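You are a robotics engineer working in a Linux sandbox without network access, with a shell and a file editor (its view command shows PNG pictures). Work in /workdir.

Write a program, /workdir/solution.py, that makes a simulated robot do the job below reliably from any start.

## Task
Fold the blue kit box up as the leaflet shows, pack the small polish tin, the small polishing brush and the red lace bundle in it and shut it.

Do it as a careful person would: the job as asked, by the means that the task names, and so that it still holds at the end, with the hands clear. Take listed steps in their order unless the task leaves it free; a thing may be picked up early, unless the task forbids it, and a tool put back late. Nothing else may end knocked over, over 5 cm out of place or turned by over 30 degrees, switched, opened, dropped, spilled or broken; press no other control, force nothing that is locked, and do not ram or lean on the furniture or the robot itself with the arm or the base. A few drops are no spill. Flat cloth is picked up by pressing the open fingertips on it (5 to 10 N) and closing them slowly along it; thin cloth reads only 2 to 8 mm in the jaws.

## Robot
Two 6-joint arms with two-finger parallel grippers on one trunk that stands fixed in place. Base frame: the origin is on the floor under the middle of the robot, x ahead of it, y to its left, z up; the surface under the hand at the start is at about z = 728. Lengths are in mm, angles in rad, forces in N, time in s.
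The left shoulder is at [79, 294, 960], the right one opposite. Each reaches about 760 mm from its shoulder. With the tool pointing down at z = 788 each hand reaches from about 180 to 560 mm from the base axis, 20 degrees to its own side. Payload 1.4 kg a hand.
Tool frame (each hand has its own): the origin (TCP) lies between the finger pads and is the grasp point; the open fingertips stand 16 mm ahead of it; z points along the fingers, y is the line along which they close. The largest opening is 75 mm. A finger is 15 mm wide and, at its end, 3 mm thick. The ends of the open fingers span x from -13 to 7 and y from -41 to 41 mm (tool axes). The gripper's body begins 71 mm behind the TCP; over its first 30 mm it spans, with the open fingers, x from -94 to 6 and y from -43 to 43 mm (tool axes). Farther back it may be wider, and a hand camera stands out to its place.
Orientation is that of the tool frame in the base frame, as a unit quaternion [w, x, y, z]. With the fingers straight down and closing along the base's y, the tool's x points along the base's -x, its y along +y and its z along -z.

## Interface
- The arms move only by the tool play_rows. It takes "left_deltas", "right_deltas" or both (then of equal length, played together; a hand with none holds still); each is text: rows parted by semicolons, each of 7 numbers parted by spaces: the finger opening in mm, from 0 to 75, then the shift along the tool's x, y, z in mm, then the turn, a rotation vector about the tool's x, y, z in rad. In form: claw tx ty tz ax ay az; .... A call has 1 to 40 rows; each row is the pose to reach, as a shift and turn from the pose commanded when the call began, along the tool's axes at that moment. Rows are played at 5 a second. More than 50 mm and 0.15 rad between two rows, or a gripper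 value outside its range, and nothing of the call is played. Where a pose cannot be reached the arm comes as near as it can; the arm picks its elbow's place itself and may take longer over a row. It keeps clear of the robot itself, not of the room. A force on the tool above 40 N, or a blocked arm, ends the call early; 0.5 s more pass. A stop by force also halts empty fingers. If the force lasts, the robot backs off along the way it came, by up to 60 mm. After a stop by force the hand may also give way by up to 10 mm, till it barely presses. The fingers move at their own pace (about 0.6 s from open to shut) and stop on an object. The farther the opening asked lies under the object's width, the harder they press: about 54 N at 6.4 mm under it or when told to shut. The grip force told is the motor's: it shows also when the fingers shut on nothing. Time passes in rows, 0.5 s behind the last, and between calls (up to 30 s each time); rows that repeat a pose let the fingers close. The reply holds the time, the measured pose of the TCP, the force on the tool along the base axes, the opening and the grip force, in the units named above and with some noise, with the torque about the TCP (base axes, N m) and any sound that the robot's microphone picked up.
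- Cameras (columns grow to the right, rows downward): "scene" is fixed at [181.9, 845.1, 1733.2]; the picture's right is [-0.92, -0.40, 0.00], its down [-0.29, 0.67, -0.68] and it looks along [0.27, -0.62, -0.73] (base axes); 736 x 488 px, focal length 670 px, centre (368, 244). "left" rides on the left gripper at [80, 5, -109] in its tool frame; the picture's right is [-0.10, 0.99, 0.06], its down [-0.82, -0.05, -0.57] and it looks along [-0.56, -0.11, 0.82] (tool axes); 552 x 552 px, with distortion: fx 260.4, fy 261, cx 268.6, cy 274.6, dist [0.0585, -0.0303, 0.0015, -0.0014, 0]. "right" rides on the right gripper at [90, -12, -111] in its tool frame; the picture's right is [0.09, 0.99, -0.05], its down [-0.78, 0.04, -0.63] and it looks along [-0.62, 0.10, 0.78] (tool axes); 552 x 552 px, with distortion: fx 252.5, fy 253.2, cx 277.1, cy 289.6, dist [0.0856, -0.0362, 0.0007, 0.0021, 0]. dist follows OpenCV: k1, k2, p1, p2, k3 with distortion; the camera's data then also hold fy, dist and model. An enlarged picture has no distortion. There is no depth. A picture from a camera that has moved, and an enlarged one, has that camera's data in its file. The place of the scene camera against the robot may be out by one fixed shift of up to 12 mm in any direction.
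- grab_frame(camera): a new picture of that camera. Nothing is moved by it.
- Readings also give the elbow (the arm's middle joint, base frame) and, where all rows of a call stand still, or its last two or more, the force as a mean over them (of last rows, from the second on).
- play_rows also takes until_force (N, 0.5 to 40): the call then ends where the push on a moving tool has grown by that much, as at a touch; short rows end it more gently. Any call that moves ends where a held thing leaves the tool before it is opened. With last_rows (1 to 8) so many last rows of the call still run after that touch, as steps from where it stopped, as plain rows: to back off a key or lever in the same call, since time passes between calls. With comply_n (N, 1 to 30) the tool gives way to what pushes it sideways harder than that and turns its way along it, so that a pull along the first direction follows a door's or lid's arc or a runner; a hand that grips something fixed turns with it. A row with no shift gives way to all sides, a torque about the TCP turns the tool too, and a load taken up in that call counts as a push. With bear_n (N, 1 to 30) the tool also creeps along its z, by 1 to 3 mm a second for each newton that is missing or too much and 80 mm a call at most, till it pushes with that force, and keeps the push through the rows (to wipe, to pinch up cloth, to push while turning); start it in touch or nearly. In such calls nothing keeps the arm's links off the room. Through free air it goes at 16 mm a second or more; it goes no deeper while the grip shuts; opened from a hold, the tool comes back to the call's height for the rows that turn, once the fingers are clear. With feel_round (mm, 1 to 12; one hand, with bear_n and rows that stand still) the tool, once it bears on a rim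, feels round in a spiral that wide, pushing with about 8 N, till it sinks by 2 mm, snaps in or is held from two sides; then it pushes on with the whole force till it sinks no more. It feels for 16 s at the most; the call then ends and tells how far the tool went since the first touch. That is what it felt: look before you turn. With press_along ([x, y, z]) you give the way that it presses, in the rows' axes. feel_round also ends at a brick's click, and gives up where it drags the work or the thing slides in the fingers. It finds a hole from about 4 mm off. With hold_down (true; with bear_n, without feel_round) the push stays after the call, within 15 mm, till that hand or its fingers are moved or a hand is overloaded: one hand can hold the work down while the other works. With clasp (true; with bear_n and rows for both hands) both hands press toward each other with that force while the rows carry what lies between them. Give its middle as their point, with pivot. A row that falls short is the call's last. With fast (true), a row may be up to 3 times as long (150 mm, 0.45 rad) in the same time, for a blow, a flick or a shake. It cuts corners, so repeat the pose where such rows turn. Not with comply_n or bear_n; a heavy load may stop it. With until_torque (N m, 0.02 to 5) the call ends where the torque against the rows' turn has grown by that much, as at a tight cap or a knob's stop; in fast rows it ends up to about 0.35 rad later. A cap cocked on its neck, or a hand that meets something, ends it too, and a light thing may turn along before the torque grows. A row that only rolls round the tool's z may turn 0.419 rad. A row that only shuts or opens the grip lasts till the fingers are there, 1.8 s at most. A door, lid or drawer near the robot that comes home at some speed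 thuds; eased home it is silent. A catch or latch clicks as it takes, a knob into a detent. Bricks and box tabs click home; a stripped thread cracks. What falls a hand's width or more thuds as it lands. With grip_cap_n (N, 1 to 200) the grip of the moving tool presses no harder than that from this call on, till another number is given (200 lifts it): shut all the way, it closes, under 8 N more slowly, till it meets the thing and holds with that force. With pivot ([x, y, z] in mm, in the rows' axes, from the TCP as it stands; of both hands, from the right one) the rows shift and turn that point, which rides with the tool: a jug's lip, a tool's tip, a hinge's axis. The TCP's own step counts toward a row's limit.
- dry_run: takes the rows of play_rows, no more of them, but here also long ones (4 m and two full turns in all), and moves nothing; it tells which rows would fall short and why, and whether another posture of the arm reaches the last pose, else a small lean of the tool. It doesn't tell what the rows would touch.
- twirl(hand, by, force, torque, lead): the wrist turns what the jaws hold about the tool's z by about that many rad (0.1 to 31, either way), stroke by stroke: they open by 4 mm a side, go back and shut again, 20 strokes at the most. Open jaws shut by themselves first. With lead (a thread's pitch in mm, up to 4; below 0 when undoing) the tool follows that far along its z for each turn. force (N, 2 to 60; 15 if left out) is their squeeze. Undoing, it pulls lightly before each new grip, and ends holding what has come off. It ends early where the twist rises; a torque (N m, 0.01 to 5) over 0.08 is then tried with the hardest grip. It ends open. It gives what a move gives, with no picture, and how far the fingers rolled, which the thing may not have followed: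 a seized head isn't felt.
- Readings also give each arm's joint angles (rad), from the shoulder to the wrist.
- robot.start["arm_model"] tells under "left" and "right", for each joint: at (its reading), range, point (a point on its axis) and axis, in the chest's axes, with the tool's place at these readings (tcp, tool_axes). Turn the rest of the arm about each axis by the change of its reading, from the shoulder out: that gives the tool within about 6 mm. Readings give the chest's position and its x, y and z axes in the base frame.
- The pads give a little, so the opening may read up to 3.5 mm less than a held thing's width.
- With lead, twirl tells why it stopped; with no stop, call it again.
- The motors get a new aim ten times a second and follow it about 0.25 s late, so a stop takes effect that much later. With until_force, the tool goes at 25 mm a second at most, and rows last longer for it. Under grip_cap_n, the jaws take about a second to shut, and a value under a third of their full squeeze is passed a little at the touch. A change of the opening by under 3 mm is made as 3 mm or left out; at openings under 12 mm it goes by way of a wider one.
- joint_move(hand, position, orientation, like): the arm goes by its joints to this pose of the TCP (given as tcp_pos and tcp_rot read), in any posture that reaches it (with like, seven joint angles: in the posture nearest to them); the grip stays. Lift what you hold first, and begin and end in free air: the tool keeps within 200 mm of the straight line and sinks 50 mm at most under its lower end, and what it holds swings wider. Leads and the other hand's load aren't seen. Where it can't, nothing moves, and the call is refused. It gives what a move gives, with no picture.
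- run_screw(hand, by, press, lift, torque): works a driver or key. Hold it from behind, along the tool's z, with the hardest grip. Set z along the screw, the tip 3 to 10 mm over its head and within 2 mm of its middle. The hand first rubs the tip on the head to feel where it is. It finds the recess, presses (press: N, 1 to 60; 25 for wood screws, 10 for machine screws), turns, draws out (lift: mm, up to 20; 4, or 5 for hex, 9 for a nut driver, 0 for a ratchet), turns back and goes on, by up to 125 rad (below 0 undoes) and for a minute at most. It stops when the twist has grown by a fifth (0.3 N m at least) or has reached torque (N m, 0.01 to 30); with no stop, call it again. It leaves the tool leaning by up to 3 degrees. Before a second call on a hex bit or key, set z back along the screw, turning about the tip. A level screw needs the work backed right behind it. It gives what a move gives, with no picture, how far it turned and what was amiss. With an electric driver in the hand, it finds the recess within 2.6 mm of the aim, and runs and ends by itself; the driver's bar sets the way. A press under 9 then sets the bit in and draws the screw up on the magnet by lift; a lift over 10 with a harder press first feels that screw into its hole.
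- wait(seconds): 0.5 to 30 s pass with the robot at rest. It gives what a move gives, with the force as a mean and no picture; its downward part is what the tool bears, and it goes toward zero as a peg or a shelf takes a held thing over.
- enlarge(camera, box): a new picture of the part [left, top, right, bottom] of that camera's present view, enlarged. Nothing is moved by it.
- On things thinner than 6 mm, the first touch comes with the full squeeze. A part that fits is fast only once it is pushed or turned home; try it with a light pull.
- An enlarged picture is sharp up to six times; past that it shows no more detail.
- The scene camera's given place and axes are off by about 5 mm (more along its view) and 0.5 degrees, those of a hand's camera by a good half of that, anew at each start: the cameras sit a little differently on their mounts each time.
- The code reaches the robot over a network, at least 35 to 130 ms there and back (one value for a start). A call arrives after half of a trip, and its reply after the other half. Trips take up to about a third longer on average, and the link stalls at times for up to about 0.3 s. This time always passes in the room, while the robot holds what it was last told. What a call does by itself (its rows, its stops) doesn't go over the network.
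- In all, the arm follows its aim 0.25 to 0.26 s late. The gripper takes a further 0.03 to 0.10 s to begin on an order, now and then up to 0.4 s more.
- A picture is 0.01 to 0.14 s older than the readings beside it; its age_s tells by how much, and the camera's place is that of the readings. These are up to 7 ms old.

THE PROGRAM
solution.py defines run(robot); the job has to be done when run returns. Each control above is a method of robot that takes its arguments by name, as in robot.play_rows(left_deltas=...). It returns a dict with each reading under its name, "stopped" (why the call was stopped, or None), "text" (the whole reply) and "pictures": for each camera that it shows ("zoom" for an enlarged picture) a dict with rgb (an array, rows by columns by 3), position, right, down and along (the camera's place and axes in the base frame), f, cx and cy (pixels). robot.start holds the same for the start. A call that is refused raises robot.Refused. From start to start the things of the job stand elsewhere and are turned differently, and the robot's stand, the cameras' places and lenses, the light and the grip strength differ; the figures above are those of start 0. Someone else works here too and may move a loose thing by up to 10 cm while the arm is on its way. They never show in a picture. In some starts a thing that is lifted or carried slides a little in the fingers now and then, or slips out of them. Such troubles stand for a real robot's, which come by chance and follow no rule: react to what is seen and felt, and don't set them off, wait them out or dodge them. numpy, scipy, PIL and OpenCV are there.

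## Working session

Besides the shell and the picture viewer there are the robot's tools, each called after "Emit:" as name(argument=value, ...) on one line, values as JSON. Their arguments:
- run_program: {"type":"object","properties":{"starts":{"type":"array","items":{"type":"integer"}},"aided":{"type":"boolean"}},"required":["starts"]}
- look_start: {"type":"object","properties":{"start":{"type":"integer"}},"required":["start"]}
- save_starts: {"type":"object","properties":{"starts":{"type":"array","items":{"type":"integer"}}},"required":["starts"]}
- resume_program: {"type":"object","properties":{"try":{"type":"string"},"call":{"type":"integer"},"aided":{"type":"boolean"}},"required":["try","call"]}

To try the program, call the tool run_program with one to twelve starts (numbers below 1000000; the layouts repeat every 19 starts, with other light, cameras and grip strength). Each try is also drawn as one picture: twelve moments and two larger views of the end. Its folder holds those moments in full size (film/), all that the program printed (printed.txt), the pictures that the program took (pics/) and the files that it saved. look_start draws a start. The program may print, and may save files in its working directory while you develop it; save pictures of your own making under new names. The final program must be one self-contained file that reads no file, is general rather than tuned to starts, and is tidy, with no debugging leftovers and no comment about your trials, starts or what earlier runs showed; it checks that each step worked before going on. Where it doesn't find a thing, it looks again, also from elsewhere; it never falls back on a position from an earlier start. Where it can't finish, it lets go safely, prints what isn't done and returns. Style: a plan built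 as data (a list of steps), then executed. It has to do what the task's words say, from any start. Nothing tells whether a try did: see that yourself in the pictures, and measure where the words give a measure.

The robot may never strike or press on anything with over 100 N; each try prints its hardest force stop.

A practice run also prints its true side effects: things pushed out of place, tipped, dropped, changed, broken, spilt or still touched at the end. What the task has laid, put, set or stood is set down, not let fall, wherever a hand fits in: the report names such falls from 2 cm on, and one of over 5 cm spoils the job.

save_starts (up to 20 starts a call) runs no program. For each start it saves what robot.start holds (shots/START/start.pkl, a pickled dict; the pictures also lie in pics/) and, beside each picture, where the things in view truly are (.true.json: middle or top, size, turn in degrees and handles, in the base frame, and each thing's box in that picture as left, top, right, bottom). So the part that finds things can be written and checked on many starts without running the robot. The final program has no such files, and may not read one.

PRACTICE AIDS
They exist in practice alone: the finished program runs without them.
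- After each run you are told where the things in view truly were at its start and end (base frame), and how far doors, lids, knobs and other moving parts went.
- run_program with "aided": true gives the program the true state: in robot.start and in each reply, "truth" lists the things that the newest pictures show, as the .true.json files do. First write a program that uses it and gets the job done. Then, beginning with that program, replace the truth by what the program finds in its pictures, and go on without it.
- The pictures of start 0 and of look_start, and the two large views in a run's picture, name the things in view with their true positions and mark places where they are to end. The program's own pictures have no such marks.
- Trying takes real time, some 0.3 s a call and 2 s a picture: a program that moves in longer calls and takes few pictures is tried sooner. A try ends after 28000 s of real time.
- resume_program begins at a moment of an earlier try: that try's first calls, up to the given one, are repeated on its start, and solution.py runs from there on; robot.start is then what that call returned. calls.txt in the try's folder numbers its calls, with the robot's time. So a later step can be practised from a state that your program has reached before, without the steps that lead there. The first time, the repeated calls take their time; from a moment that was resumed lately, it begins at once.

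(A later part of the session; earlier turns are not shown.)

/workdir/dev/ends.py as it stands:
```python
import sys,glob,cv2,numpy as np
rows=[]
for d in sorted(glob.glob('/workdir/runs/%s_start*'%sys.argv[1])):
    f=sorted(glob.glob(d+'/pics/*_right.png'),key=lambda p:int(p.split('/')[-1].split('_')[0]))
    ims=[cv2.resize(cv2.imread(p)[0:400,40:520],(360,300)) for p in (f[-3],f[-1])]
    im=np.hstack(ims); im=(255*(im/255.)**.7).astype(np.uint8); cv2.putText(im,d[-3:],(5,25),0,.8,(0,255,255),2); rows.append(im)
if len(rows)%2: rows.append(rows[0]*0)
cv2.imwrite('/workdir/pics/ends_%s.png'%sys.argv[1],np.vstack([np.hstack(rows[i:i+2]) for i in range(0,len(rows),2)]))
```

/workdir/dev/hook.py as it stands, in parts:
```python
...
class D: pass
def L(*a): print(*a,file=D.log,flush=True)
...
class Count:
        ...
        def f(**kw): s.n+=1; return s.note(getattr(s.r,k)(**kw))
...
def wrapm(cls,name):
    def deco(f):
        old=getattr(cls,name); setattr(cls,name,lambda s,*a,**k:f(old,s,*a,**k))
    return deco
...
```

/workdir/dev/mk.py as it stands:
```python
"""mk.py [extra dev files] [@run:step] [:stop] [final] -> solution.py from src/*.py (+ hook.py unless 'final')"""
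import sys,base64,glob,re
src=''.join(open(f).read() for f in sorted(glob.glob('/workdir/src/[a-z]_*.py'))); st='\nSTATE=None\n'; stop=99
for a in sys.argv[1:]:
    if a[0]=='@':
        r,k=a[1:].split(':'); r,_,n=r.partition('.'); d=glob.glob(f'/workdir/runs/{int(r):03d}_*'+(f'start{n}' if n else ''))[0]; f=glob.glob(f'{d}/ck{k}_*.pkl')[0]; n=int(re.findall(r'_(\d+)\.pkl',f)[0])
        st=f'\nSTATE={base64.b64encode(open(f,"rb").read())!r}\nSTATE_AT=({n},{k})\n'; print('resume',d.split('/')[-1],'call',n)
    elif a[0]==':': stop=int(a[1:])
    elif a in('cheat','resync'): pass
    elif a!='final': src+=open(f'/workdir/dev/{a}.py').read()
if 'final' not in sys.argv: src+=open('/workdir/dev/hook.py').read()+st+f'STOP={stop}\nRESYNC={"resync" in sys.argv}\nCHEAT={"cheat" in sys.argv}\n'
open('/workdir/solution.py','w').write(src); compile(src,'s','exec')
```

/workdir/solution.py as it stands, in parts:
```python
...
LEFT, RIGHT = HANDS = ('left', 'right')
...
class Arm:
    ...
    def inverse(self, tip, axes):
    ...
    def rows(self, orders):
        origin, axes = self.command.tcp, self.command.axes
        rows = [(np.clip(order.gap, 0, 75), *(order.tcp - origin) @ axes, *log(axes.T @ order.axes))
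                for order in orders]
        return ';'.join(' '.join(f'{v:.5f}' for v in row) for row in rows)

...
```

View /workdir/pics/ends_098.png

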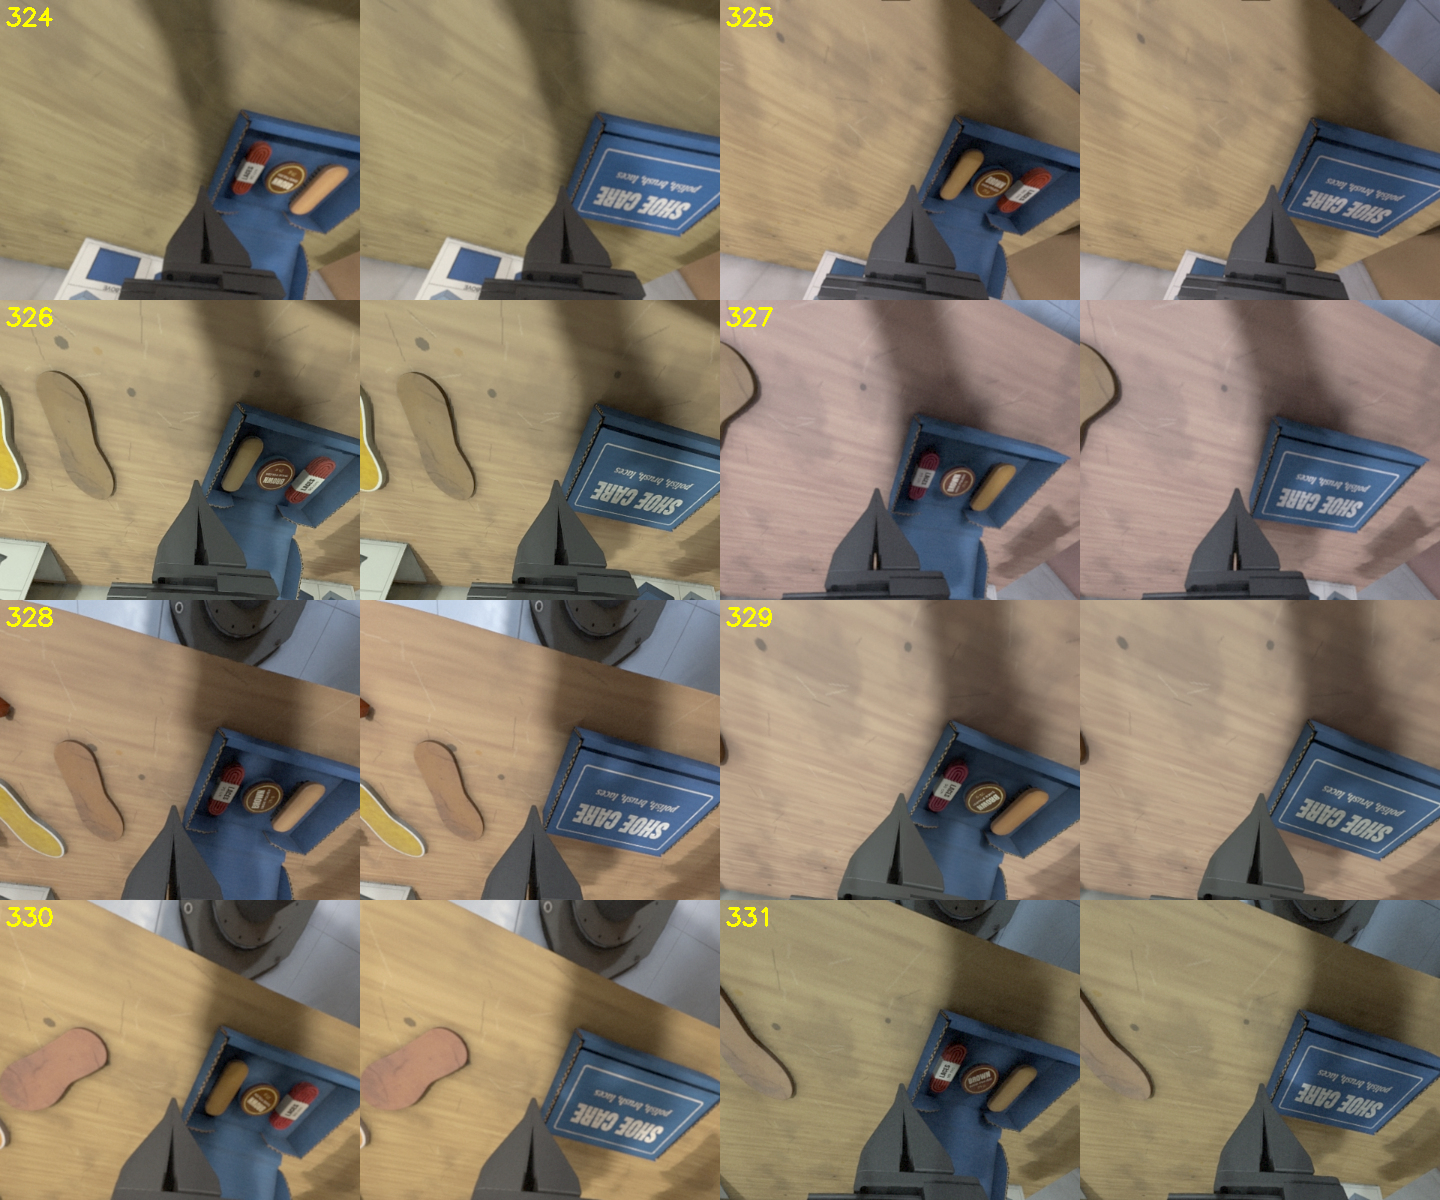

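Emit:
run_program(starts=[332,333,334,335,336,337,338,339])

```text
start 332: the program ran to its end; ended at 1169 s after 496 calls; force stops 0; side effects: none; picture: runs/099_start332/film.png
truly, at the start (base frame, mm): blue kit box middle [394.0, -9.0, 735.0], turned -107.0 degrees; small polish tin middle [369.0, 278.0, 743.0], turned -141.0 degrees; blue kit box inside top [396.0, -10.0, 737.0], turned -107.0 degrees; small polishing brush middle [382.0, -306.0, 745.0], turned -98.0 degrees; red lace bundle middle [341.0, 197.0, 743.0], turned -164.0 degrees; blue kit box right front ear middle [272.0, -97.0, 735.0], turned to -0.0 degrees (shut 90.0, open 0.0); blue kit box right side middle [360.0, -123.0, 735.0], turned to 0.0 degrees (shut 90.0, open 0.0); blue kit box left front ear middle [340.0, 131.0, 735.0], turned to -0.0 degrees (shut 90.0, open 0.0); blue kit box left side middle [428.0, 105.0, 735.0], turned to 0.0 degrees (shut 90.0, open 0.0); blue kit box front wall middle [309.0, 16.0, 735.0], turned to -0.0 degrees (shut 90.0, open 0.0); blue kit box right back ear middle [445.0, -149.0, 735.0], turned to 0.0 degrees (shut 90.0, open 0.0); blue kit box wall top middle [284.0, 24.0, 735.0], turned to -0.0 degrees (shut 90.0, open 0.0); blue kit box inner wall middle [259.0, 31.0, 735.0], turned to -0.0 degrees (shut 90.0, open 0.0); blue kit box back wall middle [480.0, -35.0, 735.0], turned to -0.0 degrees (shut 90.0, open 0.0); blue kit box left back ear middle [513.0, 79.0, 735.0], turned to 0.0 degrees (shut 90.0, open 0.0); blue kit box right lid wing middle [531.0, -164.0, 735.0], turned to 0.0 degrees (shut 90.0, open 0.0)
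truly, at the end (base frame, mm): blue kit box middle [393.0, 12.0, 735.0], turned -91.0 degrees; blue kit box inside top [395.0, 12.0, 737.0], turned -91.0 degrees; shaped foam pad middle [498.0, -370.0, 739.0], turned 7.0 degrees; blue kit box left side middle [395.0, 109.0, 758.0], turned to 89.4 degrees (shut 90.0, open 0.0); blue kit box left lid wing middle [400.0, 102.0, 762.0], turned to 97.3 degrees (shut 90.0, open 0.0); blue kit box left front ear middle [331.0, 81.0, 758.0], turned to 89.6 degrees (shut 90.0, open 0.0); blue kit box right side middle [391.0, -85.0, 758.0], turned to 89.5 degrees (shut 90.0, open 0.0); blue kit box right lid wing middle [396.0, -77.0, 762.0], turned to 99.4 degrees (shut 90.0, open 0.0); red lock pin middle [363.0, -591.0, 743.0], turned -99.0 degrees; small white sole middle [510.0, -527.0, 739.0], turned 21.0 degrees; blue kit box wall top middle [329.0, 13.0, 781.0], turned to 89.1 degrees (shut 90.0, open 0.0); blue kit box front wall middle [326.0, 13.0, 758.0], turned to 89.3 degrees (shut 90.0, open 0.0); blue kit box lid flap middle [338.0, 13.0, 759.0], turned to 85.6 degrees (shut 90.0, open 0.0); blue kit box lid middle [400.0, 12.0, 779.0], turned to 94.0 degrees (shut 90.0, open 0.0); blue kit box back wall middle [460.0, 10.0, 758.0], turned to 87.3 degrees (shut 90.0, open 0.0)
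truly, parts that move: blue kit box right front ear turns from 90 (shut) to 0 (open) degrees: -0 at the start, -27.9 to 153 on the way, 89.6 at the end; blue kit box right side turns from 90 (shut) to 0 (open) degrees: 0 at the start, 0 to 146.5 on the way, 89.5 at the end; blue kit box left front ear turns from 90 (shut) to 0 (open) degrees: -0 at the start, -27.9 to 154.2 on the way, 89.6 at the end; blue kit box left side turns from 90 (shut) to 0 (open) degrees: 0 at the start, 0 to 146.4 on the way, 89.4 at the end; blue kit box front wall turns from 90 (shut) to 0 (open) degrees: -0 at the start, -0 to 90.8 on the way, 89.3 at the end; blue kit box right back ear turns from 90 (shut) to 0 (open) degrees: 0 at the start, -27.9 to 156.2 on the way, 89.4 at the end; blue kit box wall top turns from 90 (shut) to 0 (open) degrees: -0 at the start, -0 to 98.6 on the way, 89.1 at the end; blue kit box inner wall turns from 90 (shut) to 0 (open) degrees: -0 at the start, -0 to 109.7 on the way, 90 at the end
The box is folded, packed and shut.

start 333: the program ran to its end; ended at 1245 s after 526 calls; force stops 0; side effects: none; picture: runs/099_start333/film.png
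truly, at the start (base frame, mm): blue kit box middle [398.0, -43.0, 724.0], turned -88.0 degrees; small polish tin middle [404.0, 162.0, 732.0], turned 103.0 degrees; blue kit box inside top [399.0, -42.0, 725.0], turned -88.0 degrees; small polishing brush middle [288.0, 236.0, 733.0], turned -15.0 degrees; red lace bundle middle [400.0, -222.0, 731.0], turned -138.0 degrees; blue kit box front wall middle [308.0, -46.0, 724.0], turned to -0.0 degrees (shut 90.0, open 0.0); blue kit box wall top middle [283.0, -48.0, 724.0], turned to -0.0 degrees (shut 90.0, open 0.0); blue kit box right front ear middle [311.0, -165.0, 724.0], turned to -0.0 degrees (shut 90.0, open 0.0); blue kit box inner wall middle [257.0, -49.0, 724.0], turned to 0.0 degrees (shut 90.0, open 0.0); blue kit box left side middle [392.0, 77.0, 724.0], turned to 0.0 degrees (shut 90.0, open 0.0); blue kit box left front ear middle [301.0, 72.0, 724.0], turned to -0.0 degrees (shut 90.0, open 0.0); blue kit box right side middle [403.0, -162.0, 724.0], turned to 0.0 degrees (shut 90.0, open 0.0); blue kit box left back ear middle [481.0, 80.0, 724.0], turned to 0.0 degrees (shut 90.0, open 0.0); blue kit box back wall middle [487.0, -39.0, 724.0], turned to -0.0 degrees (shut 90.0, open 0.0); blue kit box right back ear middle [491.0, -157.0, 724.0], turned to 0.0 degrees (shut 90.0, open 0.0); blue kit box left lid wing middle [569.0, 74.0, 724.0], turned to 0.0 degrees (shut 90.0, open 0.0)
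truly, at the end (base frame, mm): blue kit box middle [387.0, 13.0, 724.0], turned -90.0 degrees; blue kit box inside top [389.0, 13.0, 725.0], turned -90.0 degrees; shaped foam pad middle [404.0, -390.0, 727.0], turned 13.0 degrees; small white sole middle [420.0, -492.0, 727.0], turned 4.0 degrees; blue kit box left side middle [388.0, 109.0, 747.0], turned to 89.7 degrees (shut 90.0, open 0.0); blue kit box left lid wing middle [393.0, 102.0, 751.0], turned to 98.0 degrees (shut 90.0, open 0.0); blue kit box left front ear middle [324.0, 81.0, 747.0], turned to 89.6 degrees (shut 90.0, open 0.0); blue kit box right side middle [387.0, -84.0, 747.0], turned to 89.5 degrees (shut 90.0, open 0.0); blue kit box right lid wing middle [392.0, -76.0, 751.0], turned to 100.0 degrees (shut 90.0, open 0.0); red lock pin middle [293.0, -579.0, 731.0], turned -44.0 degrees; blue kit box wall top middle [324.0, 13.0, 769.0], turned to 89.3 degrees (shut 90.0, open 0.0); blue kit box front wall middle [321.0, 13.0, 747.0], turned to 89.3 degrees (shut 90.0, open 0.0); blue kit box lid flap middle [332.0, 13.0, 748.0], turned to 85.6 degrees (shut 90.0, open 0.0); blue kit box lid middle [394.0, 13.0, 768.0], turned to 94.0 degrees (shut 90.0, open 0.0); blue kit box back wall middle [455.0, 12.0, 747.0], turned to 87.3 degrees (shut 90.0, open 0.0)
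truly, parts that move: blue kit box front wall turns from 90 (shut) to 0 (open) degrees: -0 at the start, -0 to 90.8 on the way, 89.3 at the end; blue kit box wall top turns from 90 (shut) to 0 (open) degrees: -0 at the start, -0 to 98.5 on the way, 89.3 at the end; blue kit box right front ear turns from 90 (shut) to 0 (open) degrees: -0 at the start, -28.4 to 152.5 on the way, 89.6 at the end; blue kit box inner wall turns from 90 (shut) to 0 (open) degrees: 0 at the start, 0 to 108.3 on the way, 89.8 at the end; blue kit box left side turns from 90 (shut) to 0 (open) degrees: 0 at the start, 0 to 146.5 on the way, 89.7 at the end; blue kit box left front ear turns from 90 (shut) to 0 (open) degrees: -0 at the start, -27.9 to 152.6 on the way, 89.6 at the end; blue kit box right side turns from 90 (shut) to 0 (open) degrees: 0 at the start, 0 to 146.7 on the way, 89.5 at the end; blue kit box left back ear turns from 90 (shut) to 0 (open) degrees: 0 at the start, -27.9 to 156.2 on the way, 89.4 at the end
The box is folded, packed and shut.

start 334: the program ran to its end; ended at 1256 s after 546 calls; force stops 0; side effects: none; picture: runs/099_start334/film.png
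truly, at the start (base frame, mm): blue kit box middle [467.0, 95.0, 728.0], turned -155.0 degrees; small polish tin middle [406.0, 353.0, 736.0], turned 175.0 degrees; blue kit box inside top [467.0, 94.0, 729.0], turned -155.0 degrees; small polishing brush middle [320.0, 318.0, 737.0], turned -171.0 degrees; red lace bundle middle [369.0, -274.0, 735.0], turned -166.0 degrees; blue kit box right back ear middle [397.0, -36.0, 728.0], turned to 0.0 degrees (shut 90.0, open 0.0); blue kit box right side middle [359.0, 44.0, 728.0], turned to 0.0 degrees (shut 90.0, open 0.0); blue kit box right lid wing middle [444.0, -111.0, 728.0], turned to 0.0 degrees (shut 90.0, open 0.0); blue kit box inner wall middle [406.0, 222.0, 728.0], turned to 0.0 degrees (shut 90.0, open 0.0); blue kit box right front ear middle [320.0, 127.0, 728.0], turned to -0.0 degrees (shut 90.0, open 0.0); blue kit box wall top middle [417.0, 199.0, 728.0], turned to -0.0 degrees (shut 90.0, open 0.0); blue kit box back wall middle [505.0, 14.0, 728.0], turned to -0.0 degrees (shut 90.0, open 0.0); blue kit box front wall middle [428.0, 176.0, 728.0], turned to -0.0 degrees (shut 90.0, open 0.0); blue kit box lid middle [541.0, -61.0, 728.0], turned to -0.0 degrees (shut 90.0, open 0.0); blue kit box lid flap middle [575.0, -133.0, 728.0], turned to 0.0 degrees (shut 90.0, open 0.0); blue kit box left front ear middle [535.0, 229.0, 728.0], turned to -0.0 degrees (shut 90.0, open 0.0)
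truly, at the end (base frame, mm): blue kit box middle [381.0, -8.0, 728.0], turned -91.0 degrees; blue kit box inside top [383.0, -8.0, 729.0], turned -91.0 degrees; shaped foam pad middle [491.0, -307.0, 731.0], turned 33.0 degrees; red lock pin middle [372.0, -528.0, 735.0], turned -42.0 degrees; blue kit box right side middle [380.0, -105.0, 751.0], turned to 89.6 degrees (shut 90.0, open 0.0); small white sole middle [504.0, -432.0, 731.0], turned 7.0 degrees; blue kit box right lid wing middle [385.0, -99.0, 755.0], turned to 94.6 degrees (shut 90.0, open 0.0); blue kit box left side middle [383.0, 89.0, 751.0], turned to 89.3 degrees (shut 90.0, open 0.0); blue kit box left lid wing middle [387.0, 83.0, 755.0], turned to 93.0 degrees (shut 90.0, open 0.0); blue kit box left front ear middle [319.0, 61.0, 751.0], turned to 89.6 degrees (shut 90.0, open 0.0); blue kit box wall top middle [318.0, -7.0, 773.0], turned to 88.7 degrees (shut 90.0, open 0.0); blue kit box lid middle [388.0, -8.0, 772.0], turned to 93.8 degrees (shut 90.0, open 0.0); blue kit box lid flap middle [326.0, -7.0, 753.0], turned to 85.8 degrees (shut 90.0, open 0.0); blue kit box front wall middle [314.0, -7.0, 751.0], turned to 89.3 degrees (shut 90.0, open 0.0); blue kit box back wall middle [449.0, -9.0, 751.0], turned to 87.3 degrees (shut 90.0, open 0.0); cross beam middle [453.0, -655.0, 742.0], turned -81.0 degrees
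truly, parts that move: blue kit box right back ear turns from 90 (shut) to 0 (open) degrees: 0 at the start, -25.7 to 156.3 on the way, 89.4 at the end; blue kit box right side turns from 90 (shut) to 0 (open) degrees: 0 at the start, 0 to 145.3 on the way, 89.6 at the end; blue kit box right lid wing turns from 90 (shut) to 0 (open) degrees: 0 at the start, 0 to 164.1 on the way, 94.6 at the end; blue kit box inner wall turns from 90 (shut) to 0 (open) degrees: 0 at the start, 0 to 108.9 on the way, 90.4 at the end; blue kit box right front ear turns from 90 (shut) to 0 (open) degrees: -0 at the start, -25.7 to 152.1 on the way, 89.6 at the end; blue kit box wall top turns from 90 (shut) to 0 (open) degrees: -0 at the start, -0 to 97.9 on the way, 88.7 at the end; blue kit box back wall turns from 90 (shut) to 0 (open) degrees: -0 at the start, -0.3 to 90.6 on the way, 87.3 at the end; blue kit box front wall turns from 90 (shut) to 0 (open) degrees: -0 at the start, -0 to 90.7 on the way, 89.3 at the end
roll the front wall over and lock it: a move was cut short (right hand out of reach, approached as far as the arm can: row 1 (row 1: the arm can't take that pose from this posture; short by 0.0 mm and 0.052 rad))
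The box is folded, packed and shut.

start 335: the program ran to its end; ended at 1312 s after 565 calls; force stops 0; side effects: none; picture: runs/099_start335/film.png
truly, at the start (base frame, mm): blue kit box middle [472.0, 213.0, 732.0], turned 98.0 degrees; small polish tin middle [265.0, 370.0, 740.0], turned 9.0 degrees; blue kit box inside top [471.0, 212.0, 733.0], turned 98.0 degrees; small polishing brush middle [424.0, -132.0, 741.0], turned 9.0 degrees; red lace bundle middle [535.0, 427.0, 739.0], turned -36.0 degrees; blue kit box left lid wing middle [313.0, 81.0, 732.0], turned to 0.0 degrees (shut 90.0, open 0.0); blue kit box right lid wing middle [283.0, 296.0, 732.0], turned to 0.0 degrees (shut 90.0, open 0.0); blue kit box right back ear middle [368.0, 318.0, 732.0], turned to 0.0 degrees (shut 90.0, open 0.0); blue kit box left back ear middle [401.0, 83.0, 732.0], turned to 0.0 degrees (shut 90.0, open 0.0); blue kit box lid middle [301.0, 189.0, 732.0], turned to -0.0 degrees (shut 90.0, open 0.0); blue kit box lid flap middle [222.0, 178.0, 732.0], turned to 0.0 degrees (shut 90.0, open 0.0); blue kit box back wall middle [384.0, 200.0, 732.0], turned to -0.0 degrees (shut 90.0, open 0.0); blue kit box right side middle [456.0, 331.0, 732.0], turned to 0.0 degrees (shut 90.0, open 0.0); blue kit box left side middle [489.0, 94.0, 732.0], turned to 0.0 degrees (shut 90.0, open 0.0); blue kit box right front ear middle [547.0, 343.0, 732.0], turned to -0.0 degrees (shut 90.0, open 0.0); shaped foam pad middle [464.0, -251.0, 735.0], turned 33.0 degrees
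truly, at the end (base frame, mm): blue kit box middle [395.0, 10.0, 732.0], turned -90.0 degrees; blue kit box inside top [396.0, 10.0, 733.0], turned -90.0 degrees; red lock pin middle [313.0, -345.0, 739.0], turned -48.0 degrees; shaped foam pad middle [464.0, -251.0, 735.0], turned 33.0 degrees; small white sole middle [519.0, -337.0, 735.0], turned 22.0 degrees; blue kit box left side middle [394.0, 107.0, 755.0], turned to 89.6 degrees (shut 90.0, open 0.0); cross beam middle [401.0, -546.0, 746.0], turned -86.0 degrees; blue kit box left lid wing middle [399.0, 101.0, 758.0], turned to 94.5 degrees (shut 90.0, open 0.0); blue kit box left front ear middle [331.0, 78.0, 755.0], turned to 89.6 degrees (shut 90.0, open 0.0); blue kit box right side middle [395.0, -86.0, 755.0], turned to 89.6 degrees (shut 90.0, open 0.0); blue kit box right lid wing middle [400.0, -79.0, 758.0], turned to 99.2 degrees (shut 90.0, open 0.0); blue kit box wall top middle [331.0, 10.0, 777.0], turned to 89.1 degrees (shut 90.0, open 0.0); blue kit box front wall middle [328.0, 10.0, 755.0], turned to 89.3 degrees (shut 90.0, open 0.0); blue kit box lid flap middle [340.0, 10.0, 754.0], turned to 84.8 degrees (shut 90.0, open 0.0); blue kit box lid middle [402.0, 11.0, 775.0], turned to 94.8 degrees (shut 90.0, open 0.0); blue kit box back wall middle [462.0, 11.0, 755.0], turned to 87.4 degrees (shut 90.0, open 0.0)
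truly, parts that move: blue kit box left lid wing turns from 90 (shut) to 0 (open) degrees: 0 at the start, 0 to 162.5 on the way, 94.5 at the end; blue kit box right lid wing turns from 90 (shut) to 0 (open) degrees: 0 at the start, 0 to 172 on the way, 99.2 at the end; blue kit box right back ear turns from 90 (shut) to 0 (open) degrees: 0 at the start, -22.3 to 156.4 on the way, 89.4 at the end; blue kit box left back ear turns from 90 (shut) to 0 (open) degrees: 0 at the start, -27.9 to 156 on the way, 89.4 at the end; blue kit box lid turns from 90 (shut) to 0 (open) degrees: -0 at the start, -1.7 to 94.8 on the way, 94.8 at the end; blue kit box lid flap turns from 90 (shut) to 0 (open) degrees: 0 at the start, 0 to 115.8 on the way, 84.8 at the end; blue kit box back wall turns from 90 (shut) to 0 (open) degrees: -0 at the start, -0.3 to 90.6 on the way, 87.4 at the end; blue kit box right side turns from 90 (shut) to 0 (open) degrees: 0 at the start, 0 to 144 on the way, 89.6 at the end
The box is folded, packed and shut.

start 336: the program ran to its end; ended at 1370 s after 563 calls; force stops 0; side effects: none; picture: runs/099_start336/film.png
truly, at the start (base frame, mm): blue kit box middle [421.0, 99.0, 728.0], turned -144.0 degrees; small polish tin middle [624.0, 235.0, 736.0], turned -142.0 degrees; blue kit box inside top [422.0, 98.0, 729.0], turned -144.0 degrees; small polishing brush middle [331.0, -139.0, 737.0], turned -26.0 degrees; red lace bundle middle [494.0, 296.0, 735.0], turned 109.0 degrees; blue kit box inner wall middle [337.0, 213.0, 728.0], turned to 0.0 degrees (shut 90.0, open 0.0); blue kit box wall top middle [352.0, 192.0, 728.0], turned to -0.0 degrees (shut 90.0, open 0.0); blue kit box right side middle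 [324.0, 29.0, 728.0], turned to 0.0 degrees (shut 90.0, open 0.0); blue kit box front wall middle [368.0, 171.0, 728.0], turned to -0.0 degrees (shut 90.0, open 0.0); blue kit box left front ear middle [462.0, 244.0, 728.0], turned to -0.0 degrees (shut 90.0, open 0.0); blue kit box right back ear middle [377.0, -43.0, 728.0], turned to 0.0 degrees (shut 90.0, open 0.0); blue kit box right front ear middle [270.0, 103.0, 728.0], turned to -0.0 degrees (shut 90.0, open 0.0); blue kit box left side middle [517.0, 170.0, 728.0], turned to 0.0 degrees (shut 90.0, open 0.0); blue kit box right lid wing middle [437.0, -107.0, 728.0], turned to 0.0 degrees (shut 90.0, open 0.0); blue kit box back wall middle [473.0, 27.0, 728.0], turned to -0.0 degrees (shut 90.0, open 0.0); blue kit box lid middle [523.0, -40.0, 728.0], turned to -0.0 degrees (shut 90.0, open 0.0)
truly, at the end (base frame, mm): blue kit box middle [383.0, 13.0, 728.0], turned -87.0 degrees; blue kit box inside top [385.0, 13.0, 729.0], turned -87.0 degrees; small white sole middle [399.0, -447.0, 731.0], turned -47.0 degrees; shaped foam pad middle [469.0, -333.0, 731.0], turned -12.0 degrees; red lock pin middle [286.0, -530.0, 735.0], turned -90.0 degrees; blue kit box left side middle [379.0, 109.0, 751.0], turned to 89.4 degrees (shut 90.0, open 0.0); blue kit box left lid wing middle [384.0, 104.0, 754.0], turned to 90.9 degrees (shut 90.0, open 0.0); blue kit box right side middle [387.0, -84.0, 751.0], turned to 90.2 degrees (shut 90.0, open 0.0); blue kit box left front ear middle [317.0, 78.0, 751.0], turned to 89.6 degrees (shut 90.0, open 0.0); blue kit box right lid wing middle [392.0, -77.0, 754.0], turned to 96.3 degrees (shut 90.0, open 0.0); blue kit box wall top middle [319.0, 10.0, 773.0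], turned to 89.3 degrees (shut 90.0, open 0.0); blue kit box lid middle [390.0, 13.0, 771.0], turned to 94.2 degrees (shut 90.0, open 0.0); blue kit box lid flap middle [328.0, 10.0, 751.0], turned to 85.4 degrees (shut 90.0, open 0.0); blue kit box front wall middle [316.0, 10.0, 751.0], turned to 89.3 degrees (shut 90.0, open 0.0); blue kit box back wall middle [450.0, 16.0, 751.0], turned to 87.3 degrees (shut 90.0, open 0.0); cross beam middle [350.0, -675.0, 742.0], turned -92.0 degrees
truly, parts that move: blue kit box inner wall turns from 90 (shut) to 0 (open) degrees: 0 at the start, 0 to 106.2 on the way, 89.8 at the end; blue kit box wall top turns from 90 (shut) to 0 (open) degrees: -0 at the start, -0 to 97.9 on the way, 89.3 at the end; blue kit box right side turns from 90 (shut) to 0 (open) degrees: 0 at the start, 0 to 146.8 on the way, 90.2 at the end; blue kit box front wall turns from 90 (shut) to 0 (open) degrees: -0 at the start, -0 to 90.7 on the way, 89.3 at the end; blue kit box left front ear turns from 90 (shut) to 0 (open) degrees: -0 at the start, -26.4 to 151.3 on the way, 89.6 at the end; blue kit box right back ear turns from 90 (shut) to 0 (open) degrees: 0 at the start, -28.8 to 156.1 on the way, 89.4 at the end; blue kit box right front ear turns from 90 (shut) to 0 (open) degrees: -0 at the start, -28.8 to 151 on the way, 89.6 at the end; blue kit box left side turns from 90 (shut) to 0 (open) degrees: 0 at the start, 0 to 145.5 on the way, 89.4 at the end
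The box is folded, packed and shut.

start 337: the program ran to its end; ended at 1265 s after 515 calls; force stops 0; side effects: none; picture: runs/099_start337/film.png
truly, at the start (base frame, mm): blue kit box middle [448.0, 19.0, 739.0], turned -97.0 degrees; small polish tin middle [447.0, 231.0, 747.0], turned 136.0 degrees; blue kit box inside top [450.0, 19.0, 741.0], turned -97.0 degrees; small polishing brush middle [428.0, -169.0, 749.0], turned 139.0 degrees; red lace bundle middle [520.0, 238.0, 747.0], turned 131.0 degrees; blue kit box right front ear middle [343.0, -88.0, 739.0], turned to -0.0 degrees (shut 90.0, open 0.0); blue kit box right side middle [434.0, -99.0, 739.0], turned to 0.0 degrees (shut 90.0, open 0.0); blue kit box wall top middle [334.0, 33.0, 739.0], turned to -0.0 degrees (shut 90.0, open 0.0); blue kit box front wall middle [360.0, 30.0, 739.0], turned to -0.0 degrees (shut 90.0, open 0.0); blue kit box inner wall middle [309.0, 36.0, 739.0], turned to -0.0 degrees (shut 90.0, open 0.0); blue kit box right back ear middle [522.0, -110.0, 739.0], turned to 0.0 degrees (shut 90.0, open 0.0); blue kit box back wall middle [537.0, 8.0, 739.0], turned to -0.0 degrees (shut 90.0, open 0.0); blue kit box left front ear middle [372.0, 148.0, 739.0], turned to -0.0 degrees (shut 90.0, open 0.0); blue kit box left side middle [463.0, 137.0, 739.0], turned to 0.0 degrees (shut 90.0, open 0.0); blue kit box right lid wing middle [610.0, -110.0, 739.0], turned to 0.0 degrees (shut 90.0, open 0.0); blue kit box lid middle [620.0, -2.0, 739.0], turned to -0.0 degrees (shut 90.0, open 0.0)
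truly, at the end (base frame, mm): blue kit box middle [401.0, 12.0, 739.0], turned -90.0 degrees; blue kit box inside top [403.0, 12.0, 741.0], turned -90.0 degrees; shaped foam pad middle [417.0, -403.0, 743.0], turned -19.0 degrees; blue kit box left side middle [401.0, 109.0, 762.0], turned to 89.6 degrees (shut 90.0, open 0.0); blue kit box left lid wing middle [406.0, 103.0, 765.0], turned to 95.0 degrees (shut 90.0, open 0.0); blue kit box left front ear middle [338.0, 80.0, 762.0], turned to 89.6 degrees (shut 90.0, open 0.0); blue kit box right side middle [401.0, -84.0, 762.0], turned to 89.6 degrees (shut 90.0, open 0.0); blue kit box right lid wing middle [406.0, -80.0, 765.0], turned to 90.8 degrees (shut 90.0, open 0.0); small white sole middle [449.0, -569.0, 743.0], turned -19.0 degrees; red lock pin middle [257.0, -611.0, 747.0], turned -89.0 degrees; blue kit box wall top middle [337.0, 12.0, 784.0], turned to 89.3 degrees (shut 90.0, open 0.0); blue kit box front wall middle [334.0, 12.0, 762.0], turned to 89.3 degrees (shut 90.0, open 0.0); blue kit box lid flap middle [346.0, 12.0, 761.0], turned to 84.5 degrees (shut 90.0, open 0.0); blue kit box lid middle [408.0, 12.0, 781.0], turned to 95.0 degrees (shut 90.0, open 0.0); blue kit box back wall middle [469.0, 12.0, 762.0], turned to 87.4 degrees (shut 90.0, open 0.0)
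truly, parts that move: blue kit box right front ear turns from 90 (shut) to 0 (open) degrees: -0 at the start, -20.6 to 151.7 on the way, 89.6 at the end; blue kit box right side turns from 90 (shut) to 0 (open) degrees: 0 at the start, 0 to 143.4 on the way, 89.6 at the end; blue kit box wall top turns from 90 (shut) to 0 (open) degrees: -0 at the start, -0 to 98.5 on the way, 89.3 at the end; blue kit box front wall turns from 90 (shut) to 0 (open) degrees: -0 at the start, -0 to 91 on the way, 89.3 at the end; blue kit box inner wall turns from 90 (shut) to 0 (open) degrees: -0 at the start, -0 to 110.8 on the way, 89.8 at the end; blue kit box right back ear turns from 90 (shut) to 0 (open) degrees: 0 at the start, -20.6 to 157.7 on the way, 89.4 at the end; blue kit box back wall turns from 90 (shut) to 0 (open) degrees: -0 at the start, -0.3 to 90.6 on the way, 87.4 at the end; blue kit box left front ear turns from 90 (shut) to 0 (open) degrees: -0 at the start, -26.4 to 151.9 on the way, 89.6 at the end
The box is folded, packed and shut.

start 338: the program ran to its end; ended at 1340 s after 549 calls; force stops 0; side effects: none; picture: runs/099_start338/film.png
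truly, at the start (base frame, mm): blue kit box middle [463.0, -5.0, 739.0], turned -92.0 degrees; small polish tin middle [688.0, 190.0, 747.0], turned 60.0 degrees; blue kit box inside top [465.0, -5.0, 741.0], turned -92.0 degrees; small polishing brush middle [452.0, 231.0, 749.0], turned 128.0 degrees; red lace bundle middle [455.0, -267.0, 747.0], turned -139.0 degrees; blue kit box right front ear middle [367.0, -120.0, 739.0], turned to -0.0 degrees (shut 90.0, open 0.0); blue kit box inner wall middle [323.0, 1.0, 739.0], turned to 0.0 degrees (shut 90.0, open 0.0); blue kit box wall top middle [348.0, 0.0, 739.0], turned to -0.0 degrees (shut 90.0, open 0.0); blue kit box front wall middle [374.0, -1.0, 739.0], turned to -0.0 degrees (shut 90.0, open 0.0); blue kit box right side middle [458.0, -124.0, 739.0], turned to 0.0 degrees (shut 90.0, open 0.0); blue kit box right back ear middle [547.0, -127.0, 739.0], turned to 0.0 degrees (shut 90.0, open 0.0); blue kit box left front ear middle [376.0, 118.0, 739.0], turned to -0.0 degrees (shut 90.0, open 0.0); blue kit box back wall middle [552.0, -8.0, 739.0], turned to -0.0 degrees (shut 90.0, open 0.0); blue kit box left side middle [468.0, 114.0, 739.0], turned to 0.0 degrees (shut 90.0, open 0.0); shaped foam pad middle [389.0, -423.0, 743.0], turned 19.0 degrees; blue kit box right lid wing middle [635.0, -120.0, 739.0], turned to 0.0 degrees (shut 90.0, open 0.0)
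truly, at the end (base frame, mm): blue kit box middle [405.0, 13.0, 739.0], turned -91.0 degrees; blue kit box inside top [407.0, 13.0, 741.0], turned -91.0 degrees; shaped foam pad middle [389.0, -423.0, 743.0], turned 19.0 degrees; blue kit box left side middle [407.0, 110.0, 762.0], turned to 89.7 degrees (shut 90.0, open 0.0); blue kit box left lid wing middle [412.0, 103.0, 765.0], turned to 99.4 degrees (shut 90.0, open 0.0); small white sole middle [475.0, -512.0, 743.0], turned 43.0 degrees; blue kit box right side middle [403.0, -83.0, 762.0], turned to 89.8 degrees (shut 90.0, open 0.0); blue kit box right lid wing middle [408.0, -77.0, 764.0], turned to 95.1 degrees (shut 90.0, open 0.0); red lock pin middle [312.0, -585.0, 747.0], turned -54.0 degrees; blue kit box wall top middle [342.0, 15.0, 784.0], turned to 89.2 degrees (shut 90.0, open 0.0); blue kit box front wall middle [338.0, 15.0, 762.0], turned to 89.3 degrees (shut 90.0, open 0.0); blue kit box lid flap middle [350.0, 14.0, 760.0], turned to 84.3 degrees (shut 90.0, open 0.0); blue kit box lid middle [412.0, 13.0, 781.0], turned to 95.3 degrees (shut 90.0, open 0.0); blue kit box back wall middle [473.0, 12.0, 762.0], turned to 87.4 degrees (shut 90.0, open 0.0); cross beam middle [345.0, -727.0, 753.0], turned -96.0 degrees
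truly, parts that move: blue kit box right front ear turns from 90 (shut) to 0 (open) degrees: -0 at the start, -26.1 to 153.1 on the way, 89.6 at the end; blue kit box inner wall turns from 90 (shut) to 0 (open) degrees: 0 at the start, 0 to 109.6 on the way, 89.9 at the end; blue kit box wall top turns from 90 (shut) to 0 (open) degrees: -0 at the start, -0 to 98.7 on the way, 89.2 at the end; blue kit box front wall turns from 90 (shut) to 0 (open) degrees: -0 at the start, -0 to 90.8 on the way, 89.3 at the end; blue kit box right side turns from 90 (shut) to 0 (open) degrees: 0 at the start, 0 to 145.4 on the way, 89.8 at the end; blue kit box right back ear turns from 90 (shut) to 0 (open) degrees: 0 at the start, -26.1 to 158.2 on the way, 89.4 at the end; blue kit box left front ear turns from 90 (shut) to 0 (open) degrees: -0 at the start, -25.7 to 153.8 on the way, 89.6 at the end; blue kit box back wall turns from 90 (shut) to 0 (open) degrees: -0 at the start, -0.3 to 90.6 on the way, 87.4 at the end
roll the front wall over and lock it: a move was cut short (right hand out of reach, approached as far as the arm can: row 1 (row 1: the arm can't take that pose from this posture; short by 0.0 mm and 0.052 rad))
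The box is folded, packed and shut.

start 339: the program ran to its end; ended at 1264 s after 539 calls; force stops 0; side effects: none; picture: runs/099_start339/film.png
truly, at the start (base frame, mm): blue kit box middle [328.0, 116.0, 731.0], turned -73.0 degrees; small polish tin middle [219.0, 425.0, 739.0], turned -59.0 degrees; blue kit box inside top [330.0, 116.0, 733.0], turned -73.0 degrees; small polishing brush middle [389.0, 404.0, 741.0], turned 5.0 degrees; red lace bundle middle [436.0, -64.0, 739.0], turned -164.0 degrees; blue kit box right front ear middle [276.0, -25.0, 731.0], turned to -0.0 degrees (shut 90.0, open 0.0); blue kit box front wall middle [243.0, 90.0, 731.0], turned to -0.0 degrees (shut 90.0, open 0.0); blue kit box wall top middle [218.0, 82.0, 731.0], turned to -0.0 degrees (shut 90.0, open 0.0); blue kit box right side middle [363.0, 2.0, 731.0], turned to 0.0 degrees (shut 90.0, open 0.0); blue kit box inner wall middle [194.0, 74.0, 731.0], turned to 0.0 degrees (shut 90.0, open 0.0); blue kit box left back ear middle [378.0, 256.0, 731.0], turned to 0.0 degrees (shut 90.0, open 0.0); blue kit box left side middle [293.0, 230.0, 731.0], turned to 0.0 degrees (shut 90.0, open 0.0); blue kit box right back ear middle [448.0, 28.0, 731.0], turned to 0.0 degrees (shut 90.0, open 0.0); blue kit box back wall middle [414.0, 142.0, 731.0], turned to -0.0 degrees (shut 90.0, open 0.0); blue kit box left lid wing middle [464.0, 272.0, 731.0], turned to 0.0 degrees (shut 90.0, open 0.0); blue kit box left front ear middle [205.0, 203.0, 731.0], turned to -0.0 degrees (shut 90.0, open 0.0)
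truly, at the end (base frame, mm): blue kit box middle [348.0, 4.0, 731.0], turned -87.0 degrees; blue kit box inside top [350.0, 4.0, 733.0], turned -87.0 degrees; red lock pin middle [319.0, -389.0, 739.0], turned -60.0 degrees; small white sole middle [479.0, -324.0, 735.0], turned 18.0 degrees; shaped foam pad middle [442.0, -198.0, 735.0], turned -9.0 degrees; blue kit box left side middle [343.0, 101.0, 754.0], turned to 89.6 degrees (shut 90.0, open 0.0); blue kit box left lid wing middle [349.0, 95.0, 757.0], turned to 96.5 degrees (shut 90.0, open 0.0); blue kit box right side middle [352.0, -92.0, 754.0], turned to 89.9 degrees (shut 90.0, open 0.0); blue kit box right lid wing middle [357.0, -85.0, 757.0], turned to 97.0 degrees (shut 90.0, open 0.0); cross beam middle [375.0, -559.0, 745.0], turned -80.0 degrees; blue kit box left front ear middle [281.0, 69.0, 754.0], turned to 89.6 degrees (shut 90.0, open 0.0); blue kit box wall top middle [284.0, 1.0, 777.0], turned to 88.3 degrees (shut 90.0, open 0.0); blue kit box lid middle [355.0, 5.0, 774.0], turned to 94.7 degrees (shut 90.0, open 0.0); blue kit box lid flap middle [293.0, 2.0, 754.0], turned to 84.9 degrees (shut 90.0, open 0.0); blue kit box front wall middle [281.0, 1.0, 754.0], turned to 89.3 degrees (shut 90.0, open 0.0); blue kit box back wall middle [415.0, 7.0, 754.0], turned to 87.4 degrees (shut 90.0, open 0.0)
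truly, parts that move: blue kit box right front ear turns from 90 (shut) to 0 (open) degrees: -0 at the start, -40.8 to 154.1 on the way, 89.6 at the end; blue kit box front wall turns from 90 (shut) to 0 (open) degrees: -0 at the start, -0.1 to 90.8 on the way, 89.3 at the end; blue kit box wall top turns from 90 (shut) to 0 (open) degrees: -0 at the start, -0 to 98.6 on the way, 88.3 at the end; blue kit box right side turns from 90 (shut) to 0 (open) degrees: 0 at the start, 0 to 149.8 on the way, 89.9 at the end; blue kit box inner wall turns from 90 (shut) to 0 (open) degrees: 0 at the start, 0 to 107.8 on the way, 90.8 at the end; blue kit box left back ear turns from 90 (shut) to 0 (open) degrees: 0 at the start, -30 to 158 on the way, 89.4 at the end; blue kit box left side turns from 90 (shut) to 0 (open) degrees: 0 at the start, 0 to 147.1 on the way, 89.6 at the end; blue kit box right back ear turns from 90 (shut) to 0 (open) degrees: 0 at the start, -40.7 to 157.2 on the way, 89.4 at the end
The box is folded, packed and shut.
```

```bash
cd /workdir; python3 dev/ends.py 099; cmp solution.py bak/h/solution_final.py && echo same; for s in 334 338; do grep -n joint_move runs/099_start$s/calls.txt | head; done
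```

```text
same
303:303 705.0 s joint_move
304:304 705.7 s joint_move
309:309 716.1 s joint_move
310:310 716.9 s joint_move
311:311 795.0 s joint_move
312:312 795.8 s joint_move
317:317 806.3 s joint_move
318:318 807.1 s joint_move
```

View /workdir/pics/ends_099.png

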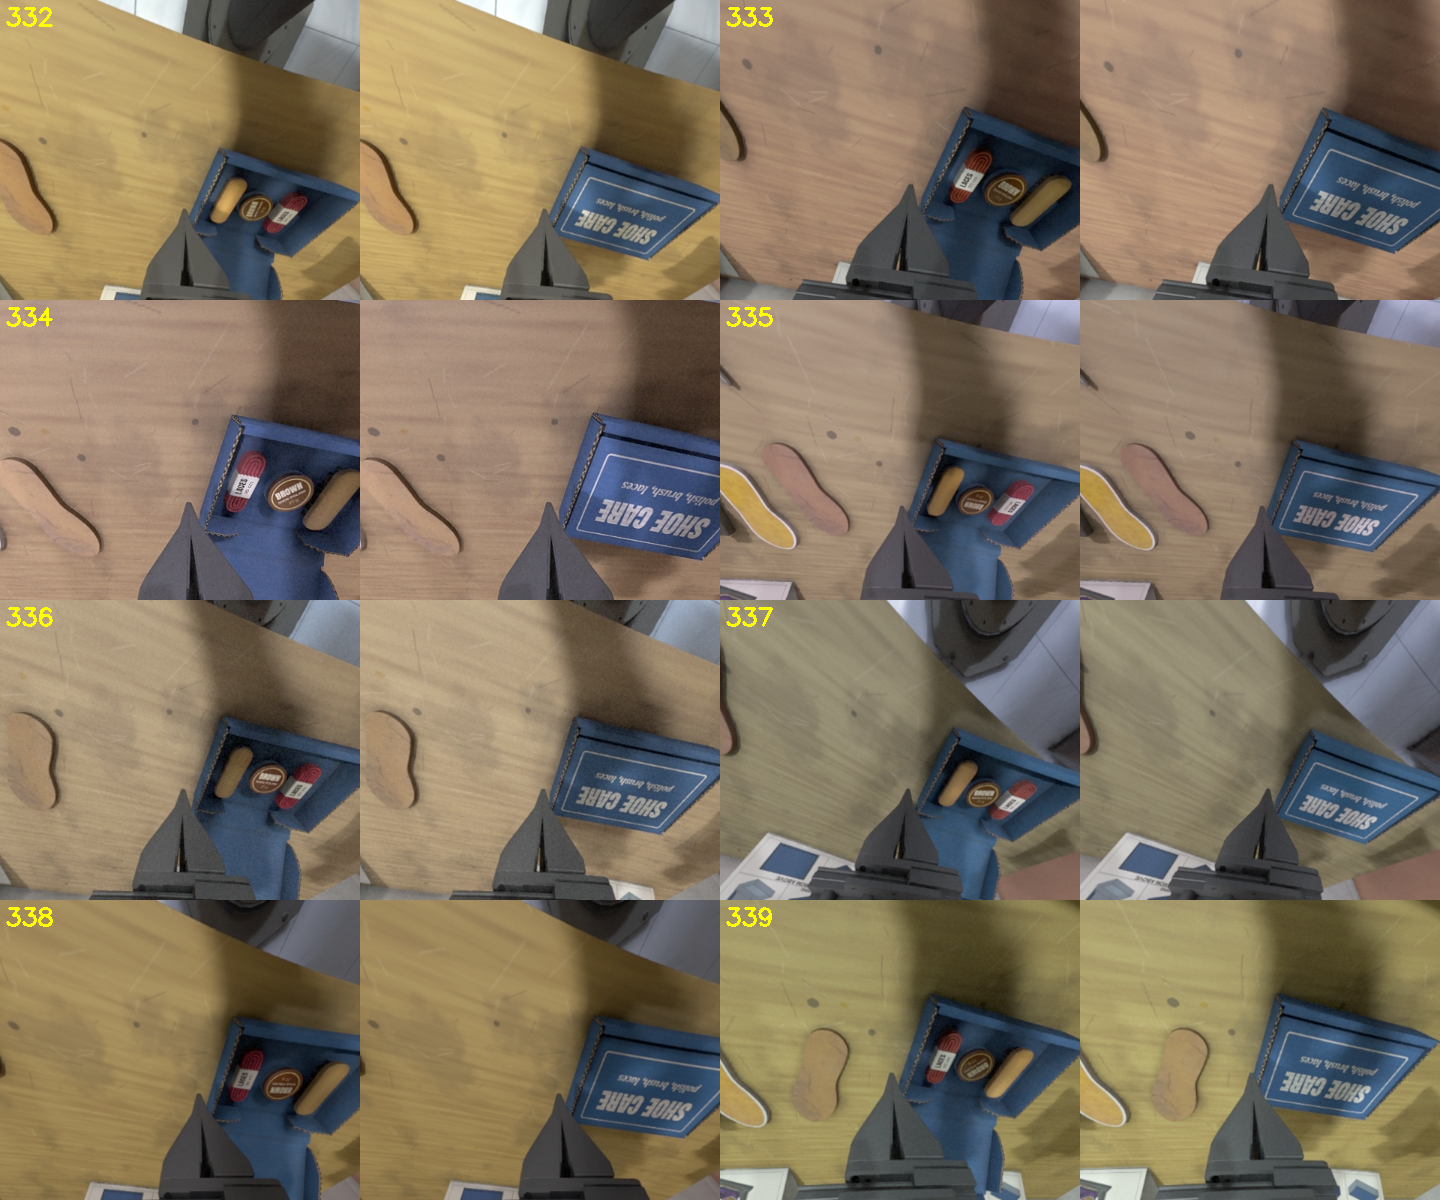

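```bash
cd /workdir && python3 dev/mk.py :16; cat >> solution.py <<'EOF'

@wrapm(Rig,'play')
def _(old,rig,rows):
    if D.k==15 and RIGHT in rows:
        a=rig.arms[RIGHT]; f=lambda q:' '.join('%.3f'%v for v in q)
        L('      meas',f(a.joints),'| order',f(a.inverse(rows[RIGHT][0].tip,rows[RIGHT][0].axes)),'|',f(a.inverse(rows[RIGHT][-1].tip,rows[RIGHT][-1].axes)),len(rows[RIGHT]))
    return old(rig,rows)
_run=run
def run(robot):
    _run(robot); raise SystemExit('probe only')
EOF
```

```text
(no output)
```

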